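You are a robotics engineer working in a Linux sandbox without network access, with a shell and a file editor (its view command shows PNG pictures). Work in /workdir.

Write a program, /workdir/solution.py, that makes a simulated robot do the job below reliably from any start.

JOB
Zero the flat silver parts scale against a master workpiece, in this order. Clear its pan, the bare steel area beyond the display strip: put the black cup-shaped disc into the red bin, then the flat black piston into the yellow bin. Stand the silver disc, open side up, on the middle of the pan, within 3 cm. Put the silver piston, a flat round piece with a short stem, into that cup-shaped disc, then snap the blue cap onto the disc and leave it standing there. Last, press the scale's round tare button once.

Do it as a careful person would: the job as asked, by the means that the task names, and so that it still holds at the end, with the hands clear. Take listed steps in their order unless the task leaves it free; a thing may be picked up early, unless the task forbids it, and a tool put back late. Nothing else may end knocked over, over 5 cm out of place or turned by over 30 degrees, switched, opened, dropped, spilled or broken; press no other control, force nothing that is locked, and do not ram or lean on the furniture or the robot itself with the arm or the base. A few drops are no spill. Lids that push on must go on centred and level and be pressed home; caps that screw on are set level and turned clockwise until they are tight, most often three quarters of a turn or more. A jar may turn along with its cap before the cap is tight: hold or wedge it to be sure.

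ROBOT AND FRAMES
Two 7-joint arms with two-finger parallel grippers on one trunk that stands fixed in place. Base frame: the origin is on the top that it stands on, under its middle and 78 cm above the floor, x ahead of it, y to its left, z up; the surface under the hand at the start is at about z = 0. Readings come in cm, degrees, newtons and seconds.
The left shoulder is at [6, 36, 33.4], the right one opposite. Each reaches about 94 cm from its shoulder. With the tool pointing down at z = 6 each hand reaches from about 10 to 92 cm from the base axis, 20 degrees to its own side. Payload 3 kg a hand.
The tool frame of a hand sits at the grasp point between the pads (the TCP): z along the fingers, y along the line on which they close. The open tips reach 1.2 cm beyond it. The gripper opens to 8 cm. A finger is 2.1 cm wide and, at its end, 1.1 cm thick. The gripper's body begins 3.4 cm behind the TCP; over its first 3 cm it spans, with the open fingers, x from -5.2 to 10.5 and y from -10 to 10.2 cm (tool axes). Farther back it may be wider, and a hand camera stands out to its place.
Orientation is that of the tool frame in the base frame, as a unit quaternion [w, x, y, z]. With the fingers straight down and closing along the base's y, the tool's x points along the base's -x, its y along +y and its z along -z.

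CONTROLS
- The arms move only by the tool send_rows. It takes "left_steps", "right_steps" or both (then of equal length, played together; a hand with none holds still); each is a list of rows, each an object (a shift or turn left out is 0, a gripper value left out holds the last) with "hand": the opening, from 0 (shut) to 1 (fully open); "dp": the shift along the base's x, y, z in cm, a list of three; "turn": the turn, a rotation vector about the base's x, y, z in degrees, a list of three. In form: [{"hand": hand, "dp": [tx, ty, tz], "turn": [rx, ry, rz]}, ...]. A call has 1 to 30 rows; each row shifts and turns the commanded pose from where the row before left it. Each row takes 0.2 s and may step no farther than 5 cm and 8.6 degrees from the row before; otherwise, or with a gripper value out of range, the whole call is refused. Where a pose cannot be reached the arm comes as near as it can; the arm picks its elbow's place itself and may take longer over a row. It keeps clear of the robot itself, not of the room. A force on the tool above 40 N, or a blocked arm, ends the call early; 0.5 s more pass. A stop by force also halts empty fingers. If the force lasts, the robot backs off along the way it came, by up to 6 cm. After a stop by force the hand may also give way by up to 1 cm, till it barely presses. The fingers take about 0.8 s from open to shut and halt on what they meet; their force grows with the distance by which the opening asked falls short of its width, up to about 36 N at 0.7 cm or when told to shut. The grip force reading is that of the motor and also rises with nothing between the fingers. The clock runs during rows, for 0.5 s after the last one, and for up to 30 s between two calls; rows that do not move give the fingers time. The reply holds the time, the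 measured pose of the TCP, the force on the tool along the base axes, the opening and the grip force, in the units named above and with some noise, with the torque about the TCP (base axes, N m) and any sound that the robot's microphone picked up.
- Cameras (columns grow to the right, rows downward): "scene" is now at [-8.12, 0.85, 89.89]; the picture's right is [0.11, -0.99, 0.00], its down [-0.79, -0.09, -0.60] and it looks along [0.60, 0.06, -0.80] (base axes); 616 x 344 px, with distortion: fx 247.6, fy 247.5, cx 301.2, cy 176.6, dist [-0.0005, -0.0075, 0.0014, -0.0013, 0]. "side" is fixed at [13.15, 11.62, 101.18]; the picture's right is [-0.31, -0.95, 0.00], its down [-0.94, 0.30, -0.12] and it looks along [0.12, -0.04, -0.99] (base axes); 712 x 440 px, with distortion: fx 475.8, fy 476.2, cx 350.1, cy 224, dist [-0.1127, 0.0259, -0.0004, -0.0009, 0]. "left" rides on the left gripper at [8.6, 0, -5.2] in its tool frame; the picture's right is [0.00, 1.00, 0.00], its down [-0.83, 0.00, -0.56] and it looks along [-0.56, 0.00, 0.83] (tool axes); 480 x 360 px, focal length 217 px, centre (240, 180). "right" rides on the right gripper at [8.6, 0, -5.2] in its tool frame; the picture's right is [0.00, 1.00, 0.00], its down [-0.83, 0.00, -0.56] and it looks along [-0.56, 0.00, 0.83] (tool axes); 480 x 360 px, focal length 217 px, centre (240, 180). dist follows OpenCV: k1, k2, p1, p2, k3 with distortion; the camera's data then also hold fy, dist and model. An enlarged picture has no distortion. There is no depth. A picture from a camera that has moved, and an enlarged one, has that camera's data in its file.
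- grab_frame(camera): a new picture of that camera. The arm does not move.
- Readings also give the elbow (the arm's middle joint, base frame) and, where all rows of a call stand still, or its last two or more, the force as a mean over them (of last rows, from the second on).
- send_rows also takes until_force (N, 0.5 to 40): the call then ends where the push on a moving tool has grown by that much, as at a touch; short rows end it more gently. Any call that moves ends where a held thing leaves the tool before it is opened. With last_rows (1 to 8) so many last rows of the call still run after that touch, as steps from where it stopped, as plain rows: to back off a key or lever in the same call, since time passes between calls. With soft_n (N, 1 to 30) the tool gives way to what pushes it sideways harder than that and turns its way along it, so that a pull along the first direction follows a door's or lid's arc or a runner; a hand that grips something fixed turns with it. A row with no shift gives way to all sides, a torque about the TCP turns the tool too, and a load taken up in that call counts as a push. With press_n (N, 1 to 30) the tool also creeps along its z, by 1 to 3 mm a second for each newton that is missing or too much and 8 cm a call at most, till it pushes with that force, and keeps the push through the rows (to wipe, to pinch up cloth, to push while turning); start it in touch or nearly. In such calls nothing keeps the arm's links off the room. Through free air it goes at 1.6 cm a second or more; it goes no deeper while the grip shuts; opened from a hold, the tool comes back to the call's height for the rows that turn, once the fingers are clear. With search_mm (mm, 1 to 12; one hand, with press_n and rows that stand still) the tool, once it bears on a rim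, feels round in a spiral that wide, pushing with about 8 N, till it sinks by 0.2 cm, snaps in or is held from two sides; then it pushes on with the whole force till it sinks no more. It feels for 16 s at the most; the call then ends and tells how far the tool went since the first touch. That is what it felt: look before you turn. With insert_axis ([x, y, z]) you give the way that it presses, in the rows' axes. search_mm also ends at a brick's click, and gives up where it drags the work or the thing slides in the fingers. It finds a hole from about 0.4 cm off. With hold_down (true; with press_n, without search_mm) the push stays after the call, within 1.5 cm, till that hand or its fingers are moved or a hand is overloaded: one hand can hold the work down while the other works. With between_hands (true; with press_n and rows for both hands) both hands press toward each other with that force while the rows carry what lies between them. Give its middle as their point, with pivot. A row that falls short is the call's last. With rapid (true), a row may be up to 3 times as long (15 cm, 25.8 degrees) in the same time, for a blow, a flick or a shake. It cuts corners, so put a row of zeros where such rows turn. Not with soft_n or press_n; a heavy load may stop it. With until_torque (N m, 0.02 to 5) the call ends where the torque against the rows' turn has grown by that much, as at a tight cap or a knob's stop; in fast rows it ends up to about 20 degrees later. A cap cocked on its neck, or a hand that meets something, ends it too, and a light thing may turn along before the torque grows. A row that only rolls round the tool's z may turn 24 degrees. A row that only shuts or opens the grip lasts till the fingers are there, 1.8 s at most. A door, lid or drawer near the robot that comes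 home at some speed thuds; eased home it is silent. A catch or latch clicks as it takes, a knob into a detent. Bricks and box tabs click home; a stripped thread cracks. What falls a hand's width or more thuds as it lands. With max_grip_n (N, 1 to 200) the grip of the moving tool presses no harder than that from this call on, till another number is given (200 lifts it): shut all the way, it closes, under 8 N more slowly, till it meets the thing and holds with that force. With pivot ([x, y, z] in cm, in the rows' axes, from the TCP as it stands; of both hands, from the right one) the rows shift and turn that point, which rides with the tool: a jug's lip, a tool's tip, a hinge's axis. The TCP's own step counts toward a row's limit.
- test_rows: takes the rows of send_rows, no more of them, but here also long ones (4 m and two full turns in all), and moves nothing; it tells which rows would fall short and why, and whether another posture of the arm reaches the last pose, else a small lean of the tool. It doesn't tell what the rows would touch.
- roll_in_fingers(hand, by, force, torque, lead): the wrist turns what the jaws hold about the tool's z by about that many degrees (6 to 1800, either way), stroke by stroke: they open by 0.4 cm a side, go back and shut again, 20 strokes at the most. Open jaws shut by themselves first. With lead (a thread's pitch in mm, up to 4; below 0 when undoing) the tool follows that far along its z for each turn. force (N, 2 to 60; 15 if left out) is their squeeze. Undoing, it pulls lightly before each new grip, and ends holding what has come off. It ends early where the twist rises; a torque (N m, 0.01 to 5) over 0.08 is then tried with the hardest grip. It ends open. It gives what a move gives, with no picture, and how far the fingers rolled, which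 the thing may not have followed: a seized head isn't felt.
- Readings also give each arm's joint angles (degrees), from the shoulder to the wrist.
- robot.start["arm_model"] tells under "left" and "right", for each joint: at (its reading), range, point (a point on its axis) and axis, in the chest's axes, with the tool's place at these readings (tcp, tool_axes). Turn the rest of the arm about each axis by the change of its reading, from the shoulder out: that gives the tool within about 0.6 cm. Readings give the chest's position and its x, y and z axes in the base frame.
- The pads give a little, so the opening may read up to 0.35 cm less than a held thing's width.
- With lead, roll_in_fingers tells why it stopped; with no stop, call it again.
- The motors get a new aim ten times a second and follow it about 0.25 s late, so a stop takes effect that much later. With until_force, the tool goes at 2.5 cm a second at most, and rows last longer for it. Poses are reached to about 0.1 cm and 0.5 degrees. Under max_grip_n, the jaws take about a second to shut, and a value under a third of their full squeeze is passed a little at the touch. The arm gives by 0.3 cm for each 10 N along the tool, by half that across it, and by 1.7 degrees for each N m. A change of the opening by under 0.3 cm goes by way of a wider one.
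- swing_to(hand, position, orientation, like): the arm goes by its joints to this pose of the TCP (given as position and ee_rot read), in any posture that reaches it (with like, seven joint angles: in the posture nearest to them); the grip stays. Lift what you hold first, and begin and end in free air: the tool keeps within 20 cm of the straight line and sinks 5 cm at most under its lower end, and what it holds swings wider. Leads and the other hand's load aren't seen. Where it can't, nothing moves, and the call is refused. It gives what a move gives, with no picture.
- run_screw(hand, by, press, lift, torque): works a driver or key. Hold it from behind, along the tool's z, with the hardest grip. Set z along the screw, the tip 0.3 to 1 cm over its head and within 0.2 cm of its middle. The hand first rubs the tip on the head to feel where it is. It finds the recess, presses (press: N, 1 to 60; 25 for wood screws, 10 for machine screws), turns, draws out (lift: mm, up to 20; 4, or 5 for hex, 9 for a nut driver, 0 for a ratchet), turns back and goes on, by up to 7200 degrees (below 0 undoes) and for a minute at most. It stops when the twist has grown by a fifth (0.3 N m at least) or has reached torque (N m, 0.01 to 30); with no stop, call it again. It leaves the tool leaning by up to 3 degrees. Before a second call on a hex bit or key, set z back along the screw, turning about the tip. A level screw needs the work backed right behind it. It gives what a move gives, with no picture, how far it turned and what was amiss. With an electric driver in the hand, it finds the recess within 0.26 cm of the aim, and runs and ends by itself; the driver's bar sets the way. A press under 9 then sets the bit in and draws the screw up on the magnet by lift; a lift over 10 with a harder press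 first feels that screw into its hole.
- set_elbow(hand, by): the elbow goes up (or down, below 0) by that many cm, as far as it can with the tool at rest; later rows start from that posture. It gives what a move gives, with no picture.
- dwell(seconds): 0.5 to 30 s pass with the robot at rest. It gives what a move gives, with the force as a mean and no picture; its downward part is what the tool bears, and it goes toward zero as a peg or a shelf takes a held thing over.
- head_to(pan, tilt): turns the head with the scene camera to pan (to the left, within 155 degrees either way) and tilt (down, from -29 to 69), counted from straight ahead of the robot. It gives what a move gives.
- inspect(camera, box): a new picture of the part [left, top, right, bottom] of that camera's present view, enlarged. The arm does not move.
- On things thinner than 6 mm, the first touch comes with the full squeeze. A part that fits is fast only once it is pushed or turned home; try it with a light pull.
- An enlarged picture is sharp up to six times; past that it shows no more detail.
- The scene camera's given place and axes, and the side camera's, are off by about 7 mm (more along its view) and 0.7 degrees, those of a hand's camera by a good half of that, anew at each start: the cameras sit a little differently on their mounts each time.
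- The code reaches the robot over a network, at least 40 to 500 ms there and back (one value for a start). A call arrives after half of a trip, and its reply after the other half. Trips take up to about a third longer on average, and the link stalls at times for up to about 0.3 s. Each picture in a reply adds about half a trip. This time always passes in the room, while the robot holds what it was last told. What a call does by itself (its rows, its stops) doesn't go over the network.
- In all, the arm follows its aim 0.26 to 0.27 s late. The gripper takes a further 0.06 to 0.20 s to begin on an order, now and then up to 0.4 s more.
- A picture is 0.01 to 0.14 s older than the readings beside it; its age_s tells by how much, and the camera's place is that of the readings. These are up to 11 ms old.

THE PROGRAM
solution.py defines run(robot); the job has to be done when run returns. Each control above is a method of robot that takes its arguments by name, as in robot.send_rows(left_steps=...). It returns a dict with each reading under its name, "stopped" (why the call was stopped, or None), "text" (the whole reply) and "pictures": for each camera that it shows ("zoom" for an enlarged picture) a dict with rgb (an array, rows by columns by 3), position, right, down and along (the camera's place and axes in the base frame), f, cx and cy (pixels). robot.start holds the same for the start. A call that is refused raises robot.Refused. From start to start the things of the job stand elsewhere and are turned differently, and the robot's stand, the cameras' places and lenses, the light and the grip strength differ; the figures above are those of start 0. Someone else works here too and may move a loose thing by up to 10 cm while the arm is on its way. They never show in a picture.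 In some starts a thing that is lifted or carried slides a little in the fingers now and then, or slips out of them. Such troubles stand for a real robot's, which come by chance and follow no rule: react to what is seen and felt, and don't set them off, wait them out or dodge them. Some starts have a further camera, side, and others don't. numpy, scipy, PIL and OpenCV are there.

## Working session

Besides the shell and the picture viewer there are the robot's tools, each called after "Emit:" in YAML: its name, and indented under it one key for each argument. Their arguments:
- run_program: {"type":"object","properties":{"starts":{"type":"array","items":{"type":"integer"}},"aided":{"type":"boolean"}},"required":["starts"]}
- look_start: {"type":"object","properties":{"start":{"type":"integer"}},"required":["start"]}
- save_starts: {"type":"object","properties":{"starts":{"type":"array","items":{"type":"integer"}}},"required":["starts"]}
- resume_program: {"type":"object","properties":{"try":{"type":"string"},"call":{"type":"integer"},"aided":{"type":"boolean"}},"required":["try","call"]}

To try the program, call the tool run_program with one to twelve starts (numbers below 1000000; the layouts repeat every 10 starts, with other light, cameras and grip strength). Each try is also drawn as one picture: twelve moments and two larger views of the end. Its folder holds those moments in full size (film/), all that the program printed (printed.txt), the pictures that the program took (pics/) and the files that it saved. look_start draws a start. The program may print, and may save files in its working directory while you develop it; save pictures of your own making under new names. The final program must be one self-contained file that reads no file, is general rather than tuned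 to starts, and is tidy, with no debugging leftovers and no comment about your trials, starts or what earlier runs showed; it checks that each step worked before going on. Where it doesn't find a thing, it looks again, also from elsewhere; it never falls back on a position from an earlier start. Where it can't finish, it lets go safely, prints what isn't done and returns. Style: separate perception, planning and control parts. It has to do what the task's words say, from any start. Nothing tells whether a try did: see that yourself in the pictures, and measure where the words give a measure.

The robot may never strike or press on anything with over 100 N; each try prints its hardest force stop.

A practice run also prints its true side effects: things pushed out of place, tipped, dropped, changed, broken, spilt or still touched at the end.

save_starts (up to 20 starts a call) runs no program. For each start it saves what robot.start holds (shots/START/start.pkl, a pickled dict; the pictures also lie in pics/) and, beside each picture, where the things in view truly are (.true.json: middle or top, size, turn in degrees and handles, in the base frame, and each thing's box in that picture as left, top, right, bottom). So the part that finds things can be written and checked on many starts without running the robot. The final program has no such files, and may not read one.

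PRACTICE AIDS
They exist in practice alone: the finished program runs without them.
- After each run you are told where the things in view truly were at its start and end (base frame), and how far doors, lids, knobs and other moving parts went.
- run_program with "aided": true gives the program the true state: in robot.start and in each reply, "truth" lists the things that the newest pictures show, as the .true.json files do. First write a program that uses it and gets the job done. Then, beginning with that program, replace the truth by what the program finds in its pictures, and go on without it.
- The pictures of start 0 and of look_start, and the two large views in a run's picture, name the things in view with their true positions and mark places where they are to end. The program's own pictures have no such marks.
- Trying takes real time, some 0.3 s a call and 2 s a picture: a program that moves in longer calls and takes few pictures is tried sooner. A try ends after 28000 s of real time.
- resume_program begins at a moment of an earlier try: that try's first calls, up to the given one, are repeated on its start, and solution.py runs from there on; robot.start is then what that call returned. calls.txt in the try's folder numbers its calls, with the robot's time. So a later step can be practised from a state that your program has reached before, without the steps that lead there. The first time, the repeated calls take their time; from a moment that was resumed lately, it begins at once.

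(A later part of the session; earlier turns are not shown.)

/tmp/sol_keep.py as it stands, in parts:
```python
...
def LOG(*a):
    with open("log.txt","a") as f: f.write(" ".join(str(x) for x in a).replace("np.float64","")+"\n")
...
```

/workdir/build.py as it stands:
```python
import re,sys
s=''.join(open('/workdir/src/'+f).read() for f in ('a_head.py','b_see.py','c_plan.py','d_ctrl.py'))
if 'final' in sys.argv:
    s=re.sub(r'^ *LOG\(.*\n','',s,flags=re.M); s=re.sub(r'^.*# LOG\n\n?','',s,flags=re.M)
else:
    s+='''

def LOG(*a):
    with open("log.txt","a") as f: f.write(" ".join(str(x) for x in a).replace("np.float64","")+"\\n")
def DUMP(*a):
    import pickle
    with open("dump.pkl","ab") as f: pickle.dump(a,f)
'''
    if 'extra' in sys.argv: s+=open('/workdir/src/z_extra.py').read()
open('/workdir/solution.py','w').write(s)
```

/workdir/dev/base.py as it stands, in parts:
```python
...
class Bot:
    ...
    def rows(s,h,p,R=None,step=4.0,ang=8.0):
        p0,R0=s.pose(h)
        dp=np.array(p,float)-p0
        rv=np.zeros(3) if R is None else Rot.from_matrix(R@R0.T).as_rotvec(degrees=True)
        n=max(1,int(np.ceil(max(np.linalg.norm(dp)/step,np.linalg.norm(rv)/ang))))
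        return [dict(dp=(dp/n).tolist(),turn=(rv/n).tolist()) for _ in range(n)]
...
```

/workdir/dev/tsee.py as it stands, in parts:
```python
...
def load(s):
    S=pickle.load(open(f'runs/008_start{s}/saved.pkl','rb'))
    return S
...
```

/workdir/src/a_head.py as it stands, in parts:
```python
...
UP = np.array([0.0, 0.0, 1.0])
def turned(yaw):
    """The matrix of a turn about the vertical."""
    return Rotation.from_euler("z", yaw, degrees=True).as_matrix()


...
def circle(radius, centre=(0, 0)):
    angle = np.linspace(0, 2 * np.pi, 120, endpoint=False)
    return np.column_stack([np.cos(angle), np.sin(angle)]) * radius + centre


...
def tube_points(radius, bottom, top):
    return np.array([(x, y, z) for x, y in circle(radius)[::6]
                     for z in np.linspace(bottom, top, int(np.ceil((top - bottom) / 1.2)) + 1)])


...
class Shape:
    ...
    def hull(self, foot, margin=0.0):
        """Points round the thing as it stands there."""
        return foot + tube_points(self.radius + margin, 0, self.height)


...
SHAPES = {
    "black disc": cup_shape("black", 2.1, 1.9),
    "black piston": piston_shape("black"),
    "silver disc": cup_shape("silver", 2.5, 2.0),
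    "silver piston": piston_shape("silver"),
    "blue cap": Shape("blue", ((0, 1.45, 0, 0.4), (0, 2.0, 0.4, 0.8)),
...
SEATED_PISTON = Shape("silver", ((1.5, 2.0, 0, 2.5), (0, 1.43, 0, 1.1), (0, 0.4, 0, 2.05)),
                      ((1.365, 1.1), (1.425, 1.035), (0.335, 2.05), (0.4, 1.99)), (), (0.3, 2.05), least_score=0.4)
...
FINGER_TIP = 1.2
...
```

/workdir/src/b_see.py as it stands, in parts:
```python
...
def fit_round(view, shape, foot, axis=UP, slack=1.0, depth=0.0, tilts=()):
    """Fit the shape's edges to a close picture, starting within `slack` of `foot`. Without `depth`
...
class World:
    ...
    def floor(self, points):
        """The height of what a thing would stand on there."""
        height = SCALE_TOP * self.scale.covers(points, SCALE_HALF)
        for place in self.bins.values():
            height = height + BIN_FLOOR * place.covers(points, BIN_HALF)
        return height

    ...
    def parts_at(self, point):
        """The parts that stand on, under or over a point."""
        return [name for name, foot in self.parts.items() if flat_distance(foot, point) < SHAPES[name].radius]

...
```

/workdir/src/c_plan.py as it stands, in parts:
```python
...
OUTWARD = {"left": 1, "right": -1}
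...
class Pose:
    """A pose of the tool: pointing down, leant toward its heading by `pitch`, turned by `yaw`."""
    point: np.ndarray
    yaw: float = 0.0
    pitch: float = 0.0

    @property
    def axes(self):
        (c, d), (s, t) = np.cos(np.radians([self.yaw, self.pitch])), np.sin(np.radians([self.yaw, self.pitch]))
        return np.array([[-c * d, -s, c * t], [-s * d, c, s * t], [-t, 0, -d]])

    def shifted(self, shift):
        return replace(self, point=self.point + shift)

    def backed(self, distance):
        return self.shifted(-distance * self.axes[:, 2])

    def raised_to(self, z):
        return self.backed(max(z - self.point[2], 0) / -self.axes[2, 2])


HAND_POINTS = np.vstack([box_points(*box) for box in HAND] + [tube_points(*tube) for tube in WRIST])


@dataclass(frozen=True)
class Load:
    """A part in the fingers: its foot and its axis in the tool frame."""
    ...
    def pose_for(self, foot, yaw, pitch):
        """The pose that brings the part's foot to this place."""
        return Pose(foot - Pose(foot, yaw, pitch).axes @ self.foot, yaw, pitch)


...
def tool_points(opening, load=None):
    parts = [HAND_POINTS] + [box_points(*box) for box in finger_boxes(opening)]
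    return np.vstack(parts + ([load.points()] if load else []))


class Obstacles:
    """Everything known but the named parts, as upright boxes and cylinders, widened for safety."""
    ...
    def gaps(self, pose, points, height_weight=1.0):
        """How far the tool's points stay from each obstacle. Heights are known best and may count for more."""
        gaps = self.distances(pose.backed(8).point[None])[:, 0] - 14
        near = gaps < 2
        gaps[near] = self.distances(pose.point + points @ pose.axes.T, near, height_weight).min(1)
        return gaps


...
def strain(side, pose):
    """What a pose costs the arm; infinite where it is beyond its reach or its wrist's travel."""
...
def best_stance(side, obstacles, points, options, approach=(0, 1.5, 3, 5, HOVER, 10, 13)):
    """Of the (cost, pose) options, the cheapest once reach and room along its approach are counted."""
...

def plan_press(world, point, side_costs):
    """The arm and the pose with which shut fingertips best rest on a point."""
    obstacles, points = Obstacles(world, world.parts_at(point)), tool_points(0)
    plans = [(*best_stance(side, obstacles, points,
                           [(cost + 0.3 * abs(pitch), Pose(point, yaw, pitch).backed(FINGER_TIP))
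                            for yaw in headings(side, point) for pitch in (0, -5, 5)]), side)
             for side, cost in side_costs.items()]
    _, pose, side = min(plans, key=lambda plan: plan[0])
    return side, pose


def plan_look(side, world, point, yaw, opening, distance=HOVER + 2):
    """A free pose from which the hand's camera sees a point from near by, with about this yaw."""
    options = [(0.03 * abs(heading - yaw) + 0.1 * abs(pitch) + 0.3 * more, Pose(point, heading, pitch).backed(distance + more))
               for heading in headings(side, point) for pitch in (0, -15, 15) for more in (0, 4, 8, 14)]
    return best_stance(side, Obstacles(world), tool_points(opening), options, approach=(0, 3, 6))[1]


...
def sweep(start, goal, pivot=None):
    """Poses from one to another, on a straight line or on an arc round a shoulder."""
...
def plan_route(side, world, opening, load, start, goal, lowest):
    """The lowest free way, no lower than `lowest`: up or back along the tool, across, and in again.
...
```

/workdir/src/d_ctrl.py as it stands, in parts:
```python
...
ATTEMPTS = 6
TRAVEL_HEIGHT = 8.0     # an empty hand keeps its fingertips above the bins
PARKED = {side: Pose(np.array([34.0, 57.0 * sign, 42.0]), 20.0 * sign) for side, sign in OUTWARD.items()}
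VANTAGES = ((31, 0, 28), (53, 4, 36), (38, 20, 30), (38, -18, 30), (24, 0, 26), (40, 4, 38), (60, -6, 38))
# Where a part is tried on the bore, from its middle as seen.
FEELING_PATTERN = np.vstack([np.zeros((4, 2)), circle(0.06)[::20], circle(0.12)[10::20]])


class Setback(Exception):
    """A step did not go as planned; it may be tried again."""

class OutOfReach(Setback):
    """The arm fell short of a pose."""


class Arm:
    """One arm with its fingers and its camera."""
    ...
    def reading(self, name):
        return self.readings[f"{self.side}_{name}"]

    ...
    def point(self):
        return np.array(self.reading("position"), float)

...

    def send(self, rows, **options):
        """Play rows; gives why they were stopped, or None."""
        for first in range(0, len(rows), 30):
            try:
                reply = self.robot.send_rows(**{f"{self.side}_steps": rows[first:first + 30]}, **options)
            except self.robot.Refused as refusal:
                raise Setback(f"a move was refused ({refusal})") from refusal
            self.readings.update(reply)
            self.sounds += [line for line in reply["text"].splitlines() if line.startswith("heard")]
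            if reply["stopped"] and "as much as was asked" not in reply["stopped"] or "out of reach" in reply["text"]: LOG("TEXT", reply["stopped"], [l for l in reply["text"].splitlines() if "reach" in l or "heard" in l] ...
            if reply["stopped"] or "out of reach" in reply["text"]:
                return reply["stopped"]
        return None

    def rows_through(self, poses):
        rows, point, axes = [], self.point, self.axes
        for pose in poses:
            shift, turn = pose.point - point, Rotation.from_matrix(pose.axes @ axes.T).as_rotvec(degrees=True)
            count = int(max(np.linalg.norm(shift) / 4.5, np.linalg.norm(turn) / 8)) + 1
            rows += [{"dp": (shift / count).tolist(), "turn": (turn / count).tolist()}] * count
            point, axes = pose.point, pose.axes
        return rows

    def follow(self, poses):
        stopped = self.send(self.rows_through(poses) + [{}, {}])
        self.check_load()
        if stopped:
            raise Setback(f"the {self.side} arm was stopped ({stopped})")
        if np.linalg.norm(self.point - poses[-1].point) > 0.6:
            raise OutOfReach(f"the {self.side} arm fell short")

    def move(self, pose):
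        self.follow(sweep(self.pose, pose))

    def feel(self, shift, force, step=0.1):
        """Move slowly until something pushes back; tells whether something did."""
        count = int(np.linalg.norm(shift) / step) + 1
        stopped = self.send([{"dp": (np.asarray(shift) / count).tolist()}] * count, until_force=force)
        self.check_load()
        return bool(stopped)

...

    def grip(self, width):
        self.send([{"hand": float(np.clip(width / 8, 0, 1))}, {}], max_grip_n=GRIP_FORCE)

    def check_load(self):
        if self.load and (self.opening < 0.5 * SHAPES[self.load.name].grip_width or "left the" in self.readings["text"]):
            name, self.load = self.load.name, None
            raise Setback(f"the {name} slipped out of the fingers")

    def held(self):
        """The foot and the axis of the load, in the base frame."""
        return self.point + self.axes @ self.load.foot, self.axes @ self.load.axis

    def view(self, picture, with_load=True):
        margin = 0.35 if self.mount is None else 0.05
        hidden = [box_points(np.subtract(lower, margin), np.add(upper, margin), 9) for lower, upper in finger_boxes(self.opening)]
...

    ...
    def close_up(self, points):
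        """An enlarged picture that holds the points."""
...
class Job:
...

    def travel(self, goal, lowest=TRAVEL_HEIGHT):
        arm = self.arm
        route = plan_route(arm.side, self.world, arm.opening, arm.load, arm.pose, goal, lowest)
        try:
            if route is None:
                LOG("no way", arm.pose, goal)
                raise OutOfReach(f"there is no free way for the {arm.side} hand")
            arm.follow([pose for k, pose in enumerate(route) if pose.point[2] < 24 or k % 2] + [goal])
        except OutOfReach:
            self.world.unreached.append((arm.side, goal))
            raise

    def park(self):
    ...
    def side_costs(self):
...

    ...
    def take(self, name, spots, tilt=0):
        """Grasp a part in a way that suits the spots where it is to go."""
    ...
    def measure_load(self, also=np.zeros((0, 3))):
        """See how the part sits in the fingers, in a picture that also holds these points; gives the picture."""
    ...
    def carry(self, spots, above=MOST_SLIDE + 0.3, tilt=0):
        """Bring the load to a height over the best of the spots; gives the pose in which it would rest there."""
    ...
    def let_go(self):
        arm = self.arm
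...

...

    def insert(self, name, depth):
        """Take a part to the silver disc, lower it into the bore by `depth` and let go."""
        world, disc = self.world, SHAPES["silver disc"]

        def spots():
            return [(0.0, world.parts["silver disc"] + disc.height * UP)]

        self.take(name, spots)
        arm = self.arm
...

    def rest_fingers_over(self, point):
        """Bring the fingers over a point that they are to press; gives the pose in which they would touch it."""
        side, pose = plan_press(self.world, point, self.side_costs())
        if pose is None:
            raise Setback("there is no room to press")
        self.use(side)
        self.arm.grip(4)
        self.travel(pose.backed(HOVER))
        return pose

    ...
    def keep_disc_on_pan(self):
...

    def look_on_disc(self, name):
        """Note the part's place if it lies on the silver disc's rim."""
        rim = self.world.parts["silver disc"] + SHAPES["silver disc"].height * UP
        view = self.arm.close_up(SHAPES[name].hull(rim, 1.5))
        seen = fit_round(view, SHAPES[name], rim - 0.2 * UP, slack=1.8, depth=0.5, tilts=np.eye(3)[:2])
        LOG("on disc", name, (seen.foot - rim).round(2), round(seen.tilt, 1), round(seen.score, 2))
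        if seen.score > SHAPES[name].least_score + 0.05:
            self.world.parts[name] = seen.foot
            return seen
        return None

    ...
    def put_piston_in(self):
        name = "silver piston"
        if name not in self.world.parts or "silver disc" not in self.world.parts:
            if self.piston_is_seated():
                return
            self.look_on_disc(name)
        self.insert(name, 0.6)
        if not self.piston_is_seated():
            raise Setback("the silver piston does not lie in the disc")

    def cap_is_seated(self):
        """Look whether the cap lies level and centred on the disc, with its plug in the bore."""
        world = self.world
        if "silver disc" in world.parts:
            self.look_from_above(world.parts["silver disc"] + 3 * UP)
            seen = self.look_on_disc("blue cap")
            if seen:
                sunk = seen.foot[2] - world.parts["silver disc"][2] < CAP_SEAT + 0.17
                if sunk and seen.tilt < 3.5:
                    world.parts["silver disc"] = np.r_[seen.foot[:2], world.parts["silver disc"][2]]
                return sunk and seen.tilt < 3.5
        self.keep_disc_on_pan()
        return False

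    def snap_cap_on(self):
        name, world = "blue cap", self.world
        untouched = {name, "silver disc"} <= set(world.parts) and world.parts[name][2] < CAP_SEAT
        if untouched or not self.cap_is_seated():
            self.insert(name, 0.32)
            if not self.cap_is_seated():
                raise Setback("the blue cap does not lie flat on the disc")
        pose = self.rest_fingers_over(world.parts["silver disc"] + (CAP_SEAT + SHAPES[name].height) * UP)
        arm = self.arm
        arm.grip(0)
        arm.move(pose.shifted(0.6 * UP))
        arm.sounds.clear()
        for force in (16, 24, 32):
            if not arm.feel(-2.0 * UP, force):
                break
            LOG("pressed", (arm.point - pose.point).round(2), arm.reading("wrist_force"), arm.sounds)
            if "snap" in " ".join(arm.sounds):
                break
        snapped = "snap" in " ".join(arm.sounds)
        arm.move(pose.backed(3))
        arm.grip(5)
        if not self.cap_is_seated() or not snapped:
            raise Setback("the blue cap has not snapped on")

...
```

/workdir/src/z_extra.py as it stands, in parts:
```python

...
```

```bash
cd /workdir && python - <<'E'
import re
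p='src/d_ctrl.py'; s=open(p).read()
def rep(a,b,cnt=1):
    global s
    assert s.count(a)==cnt,(s.count(a),a)
    s=s.replace(a,b)
rep('''# Where a part is tried on the bore, from its middle as seen.
FEELING_PATTERN = np.vstack([np.zeros((4, 2)), circle(0.06)[::20], circle(0.12)[10::20]])
''','')
rep('''PARKED = {side: Pose(np.array([34.0, 57.0 * sign, 42.0]), 20.0 * sign) for side, sign in OUTWARD.items()}
''','''PARKED = {side: Pose(np.array([34.0, 57.0 * sign, 42.0]), 20.0 * sign) for side, sign in OUTWARD.items()}
PARKED_JOINTS = [-37, -40, 0, 141, 0, 78, -17]
''')
rep('''    def send(self, rows, **options):
        """Play rows; gives why they were stopped, or None."""
        for first in range(0, len(rows), 30):
            try:
                reply = self.robot.send_rows(**{f"{self.side}_steps": rows[first:first + 30]}, **options)
            except self.robot.Refused as refusal:
                raise Setback(f"a move was refused ({refusal})") from refusal
            self.readings.update(reply)
            self.sounds += [line for line in reply["text"].splitlines() if line.startswith("heard")]
''','''    @property
    def contorted(self):
        """Whether the upper arm has rolled so far that the shoulder will soon run out of travel."""
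        return abs(self.reading("joint angles")[2]) > 75

    def call(self, control, **arguments):
        try:
            reply = control(**arguments)
        except self.robot.Refused as refusal:
            raise Setback(f"a move was refused ({refusal})") from refusal
        self.readings.update(reply)
        self.sounds += [line for line in reply["text"].splitlines() if line.startswith("heard")]
        LOG("J", self.side, np.round(self.reading("joint angles")).astype(int).tolist(), self.point.round(1).tolist())
        return reply

    def send(self, rows, **options):
        """Play rows; gives why they were stopped, or None."""
        for first in range(0, len(rows), 30):
            reply = self.call(self.robot.send_rows, **{f"{self.side}_steps": rows[first:first + 30]}, **options)
''')
rep('''    def rows_through(self, poses):
''','''    def rows_through(self, poses, most_shift=4.5, most_turn=8.0):
''')
rep('''np.linalg.norm(shift) / 4.5, np.linalg.norm(turn) / 8)) + 1''','''np.linalg.norm(shift) / most_shift, np.linalg.norm(turn) / most_turn)) + 1''')
a=s.index('    def feel(self, shift'); b=s.index('    def grip(self, width)')
s=s[:a]+'''    def ease(self, poses, force, step=0.1):
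        """Go slowly through poses until something pushes back; tells whether something did."""
        stopped = self.send(self.rows_through(poses, step, 2.0), until_force=force)
        self.check_load()
        return bool(stopped)

    def feel(self, shift, force, step=0.1):
        count = int(np.linalg.norm(shift) / step) + 1
        stopped = self.send([{"dp": (np.asarray(shift) / count).tolist()}] * count, until_force=force)
        self.check_load()
        return bool(stopped)

    def unwind(self):
        """Rise, and swing by the joints into the parking pose with the arm untwisted."""
        self.send(self.rows_through([self.pose.raised_to(30)]))
        parked = PARKED[self.side]
        self.call(self.robot.swing_to, hand=self.side, position=parked.point.tolist(), like=PARKED_JOINTS,
                  orientation=np.roll(Rotation.from_matrix(parked.axes).as_quat(), 1).tolist())
        self.check_load()

'''+s[b:]
rep('''    def travel(self, goal, lowest=TRAVEL_HEIGHT):
        arm = self.arm
        route = plan_route(arm.side, self.world, arm.opening, arm.load, arm.pose, goal, lowest)
        try:
            if route is None:
                LOG("no way", arm.pose, goal)
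                raise OutOfReach(f"there is no free way for the {arm.side} hand")
            arm.follow([pose for k, pose in enumerate(route) if pose.point[2] < 24 or k % 2] + [goal])
        except OutOfReach:
            self.world.unreached.append((arm.side, goal))
            raise
''','''    def take_route(self, goal, lowest):
        """Tells whether the hand got there."""
        arm = self.arm
        route = plan_route(arm.side, self.world, arm.opening, arm.load, arm.pose, goal, lowest)
        if route is None: LOG("no way", arm.pose, goal)  # LOG
        return route is not None and arm.follow([pose for k, pose in enumerate(route) if pose.point[2] < 24 or k % 2] + [goal])

    def travel(self, goal, lowest=TRAVEL_HEIGHT):
        arrived = self.take_route(goal, lowest)
        if self.arm.contorted:
            LOG("UNWIND")
            self.arm.unwind()
            arrived = self.take_route(goal, max(lowest, TRAVEL_HEIGHT))
        if not arrived:
            self.world.unreached.append((self.arm.side, goal))
            raise Setback(f"the {self.arm.side} hand did not get to its place")
''')
rep('''    def follow(self, poses):
        stopped''','''    def follow(self, poses):
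        """Go through poses; tells whether the last one was reached."""
        stopped''')
rep('''        if np.linalg.norm(self.point - poses[-1].point) > 0.6:
            raise OutOfReach(f"the {self.side} arm fell short")

    def move(self, pose):
        self.follow(sweep(self.pose, pose))
''','''        return np.linalg.norm(self.point - poses[-1].point) < 0.6

    def move(self, pose):
        if not self.follow(sweep(self.pose, pose)):
            raise Setback(f"the {self.side} arm fell short")
''')
rep('''class OutOfReach(Setback):
    """The arm fell short of a pose."""


''','')
a=s.index('    def insert(self, name, depth)'); b=s.index('    def rest_fingers_over')
s=s[:a]+'''    def insert(self, name, depth, leans):
        """Take a part to the silver disc, lead it `depth` into the bore at one of the leans, and let go."""
        world, disc = self.world, SHAPES["silver disc"]

        def spots():
            return [(0.0, world.parts["silver disc"] + disc.height * UP)]

        self.take(name, spots)
        arm = self.arm
        for _ in range(ATTEMPTS):
            pose, cup = self.carry(spots()), world.parts["silver disc"]
            picture = self.measure_load(also=cup + tube_points(2.6, 2, 2.5))
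            seen = fit_round(arm.view(picture), disc, cup, slack=1.0)
            LOG("cup", (seen.foot - cup).round(3), round(seen.score, 2))
            if seen.score < disc.least_score - 0.1:
                del world.parts["silver disc"]
                raise Setback("the silver disc is no longer in its place")
            world.parts["silver disc"], mouth = seen.foot, seen.foot + disc.height * UP
            way = plan_entry(arm.side, world, arm.load, mouth, pose.yaw, depth, leans)
            arm.move(way[0])
            arm.ease(way, 3.5, step=0.14)
            foot = arm.held()[0]
            LOG("entry", name, round(way[0].pitch - way[-1].pitch), (foot - mouth).round(2), arm.readings["stopped"] and arm.readings["stopped"][:18])
            if mouth[2] - foot[2] > 0.65 * depth:
                world.parts["silver disc"] = np.r_[foot[:2], cup[2]]
                return self.let_go()
            arm.move(arm.pose.shifted(1.2 * UP))
        raise Setback(f"the {name} does not go into the silver disc")

'''+s[b:]
rep('''self.insert(name, 0.6)''','''self.insert(name, 0.6, (20, -20, 15, -15, 10, -10))''')
rep('''self.insert(name, 0.32)''','''self.insert(name, 0.32, ())''')
open(p,'w').write(s)

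p='src/c_plan.py'; s=open(p).read()
rep('''def plan_press(world''','''def entry_way(load, mouth, yaw, depth, lean):
    """Poses that lead a load into the bore of a loose cup. A close fit is entered at a lean: its low
    edge dips in and draws the cup along, which centres it, and only then is it set upright and sunk."""
    radius, toward = SHAPES[load.name].radius, -np.sign(lean) * turned(yaw)[:, 0]

    def pose(ahead, below, angle):
        """With the low edge so far ahead of the mouth's middle, and so far below it."""
        cos, sin = np.cos(np.radians(angle)), abs(np.sin(np.radians(angle)))
        foot = mouth + (ahead - radius * cos) * toward + (radius * sin - below) * UP
        return load.pose_for(foot, yaw, load.upright_pitch + angle)

    dip = 0.08 + 0.008 * abs(lean)
    inward = [pose(0.9, dip, lean), pose(1.75, dip, lean), pose(2.0, dip, 0)] if lean else []
    return [pose(0.9, -0.6, lean), *inward, pose(2.0, depth, 0)]


def plan_entry(side, world, load, mouth, yaw, depth, leans):
    """The way into the bore at the first of the leans for which there is room, or else straight down."""
    obstacles, points = Obstacles(world, world.parts_at(mouth)), tool_points(SHAPES[load.name].grip_width)
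    for lean in sorted(leans, key=lambda lean: -abs(lean) + 0.05 * abs(load.upright_pitch + lean)):
        way = entry_way(load, mouth, yaw, depth, lean)
        if all(strain(side, pose) < 2 + strain(side, way[-1]) and obstacles.gaps(pose, points).min() > 0.2 for pose in way):
            return way
    return entry_way(load, mouth, yaw, depth, 0)


def plan_press(world''')
open(p,'w').write(s)
E
grep -n "OutOfReach\|line_up" src/*.py
```

```text
(no output)
```

```bash
cd /workdir && grep -h "^seated" runs/01[27]*/log.txt; python - <<'E'
p='src/d_ctrl.py'; s=open(p).read()
def rep(a,b,cnt=1):
    global s
    assert s.count(a)==cnt,(s.count(a),a)
    s=s.replace(a,b)
rep('''    def rest_fingers_over(self, point):
        """Bring the fingers over a point that they are to press; gives the pose in which they would touch it."""
        side, pose = plan_press(self.world, point, self.side_costs())
''','''    def rest_fingers_over(self, point, opening=0):
        """Bring the fingers over a point that they are to press; gives the pose in which they would touch it."""
        side, pose = plan_press(self.world, point, opening, self.side_costs())
''')
a=s.index('    def look_on_disc(self, name)'); b=s.index('    def cap_is_seated')
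s=s[:a]+'''    def look_on_disc(self, name, most_sunk):
        """Note the part's place if it lies on the silver disc's rim."""
        rim = self.world.parts["silver disc"] + SHAPES["silver disc"].height * UP
        view = self.arm.close_up(SHAPES[name].hull(rim, 1.5))
        seen = fit_round(view, SHAPES[name], rim - 0.2 * UP, slack=1.8, depth=0.5, tilts=np.eye(3)[:2])
        LOG("on disc", name, (seen.foot - rim).round(2), round(seen.tilt, 1), round(seen.score, 2))
        if seen.score > SHAPES[name].least_score + 0.05 and seen.foot[2] > rim[2] - most_sunk:
            self.world.parts[name] = seen.foot
            return seen
        return None

    def press_into_bore(self):
        """Press one finger into the silver disc; gives how far over the disc's foot its tip came to rest."""
        cup, disc = self.world.parts["silver disc"], SHAPES["silver disc"]
        pose = self.rest_fingers_over(cup + disc.height * UP, opening=4)
        arm = self.arm
        arm.move(pose.backed(2.2))
        arm.ease([pose.backed(-1.1)], 3)
        if arm.point[2] < pose.point[2] + 1.0:
            arm.ease([pose.backed(-1.1)], 30)
        height = disc.height + arm.point[2] - pose.point[2]
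        LOG("poked", height.round(2), arm.reading("wrist_force"))
        arm.move(pose.backed(3))
        return height

    def piston_is_seated(self):
        """Look whether the piston lies on the disc's floor. Where that is not seen, feel for its stem,
        which also presses down a piston that has jammed in the bore at a slant."""
        for _ in range(ATTEMPTS):
            self.keep_disc_on_pan()
            cup = self.world.parts["silver disc"]
            seen = fit_round(self.arm.close_up(SHAPES["silver disc"].hull(cup, 0.2)), SEATED_PISTON, cup, slack=0.15)
            LOG("seated", (seen.foot - cup).round(2), round(seen.score, 2))
            if seen.score > SEATED_PISTON.least_score:
                return True
            if self.look_on_disc("silver piston", 0.25):
                return False
            proud = self.press_into_bore() - SEATED_PISTON.face[1]
            if proud < 0.12:
                return proud > -0.2
        return False

    def put_piston_in(self):
        if {"silver piston", "silver disc"} <= set(self.world.parts) or not self.piston_is_seated():
            self.insert("silver piston", 0.6, leans=(20, -20, 15, -15, 10, -10))
            if not self.piston_is_seated():
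                raise Setback("the silver piston does not lie in the disc")

'''+s[b:]
rep('''self.look_on_disc("blue cap")''','''self.look_on_disc("blue cap", 0.8)''')
rep('''    def insert(self, name, depth, leans):''','''    def insert(self, name, depth, leans=()):''')
rep('''self.insert(name, 0.32, ())''','''self.insert(name, 0.32)''')
open(p,'w').write(s)
p='src/c_plan.py'; s=open(p).read()
a=s.index('def plan_press('); b=s.index('def plan_look(')
s=s[:a]+'''def plan_press(world, point, opening, side_costs):
    """The arm and the pose with which the shut fingertips, or one of the open ones, best rest on a point."""
    obstacles, points = Obstacles(world, world.parts_at(point)), tool_points(opening)
    aside = opening / 2 + 0.55 if opening else 0
    plans = [(*best_stance(side, obstacles, points,
                           [(cost + 0.3 * abs(pitch), Pose(point + aside * turned(yaw)[:, 1], yaw, pitch).backed(FINGER_TIP))
                            for yaw in headings(side, point) for pitch in (0, -5, 5)]), side)
             for side, cost in side_costs.items()]
    _, pose, side = min(plans, key=lambda plan: plan[0])
    return side, pose


'''+s[b:]
open(p,'w').write(s)
E
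python build.py && python -c "import solution"
```

```text
seated [-0.07 -0.03 -0.  ] 0.55
seated [ 0.02  0.01 -0.  ] 0.68
seated [-0.01 -0.02 -0.  ] 0.6
seated [-0.02  0.03 -0.  ] 0.58
seated [-0.36  0.06 -0.  ] 0.26
seated [-0.33 -0.13 -0.  ] 0.21
seated [-0.33 -0.06 -0.  ] 0.16
seated [-0.29 -0.04 -0.  ] 0.15
seated [-0.32 -0.12 -0.  ] 0.22
seated [-0.02 -0.01 -0.  ] 0.63
seated [-0.04  0.01 -0.  ] 0.63
seated [-0.02  0.01  0.  ] 0.65
seated [-0.    0.03 -0.  ] 0.58
seated [-0.01 -0.06  0.  ] 0.44
```

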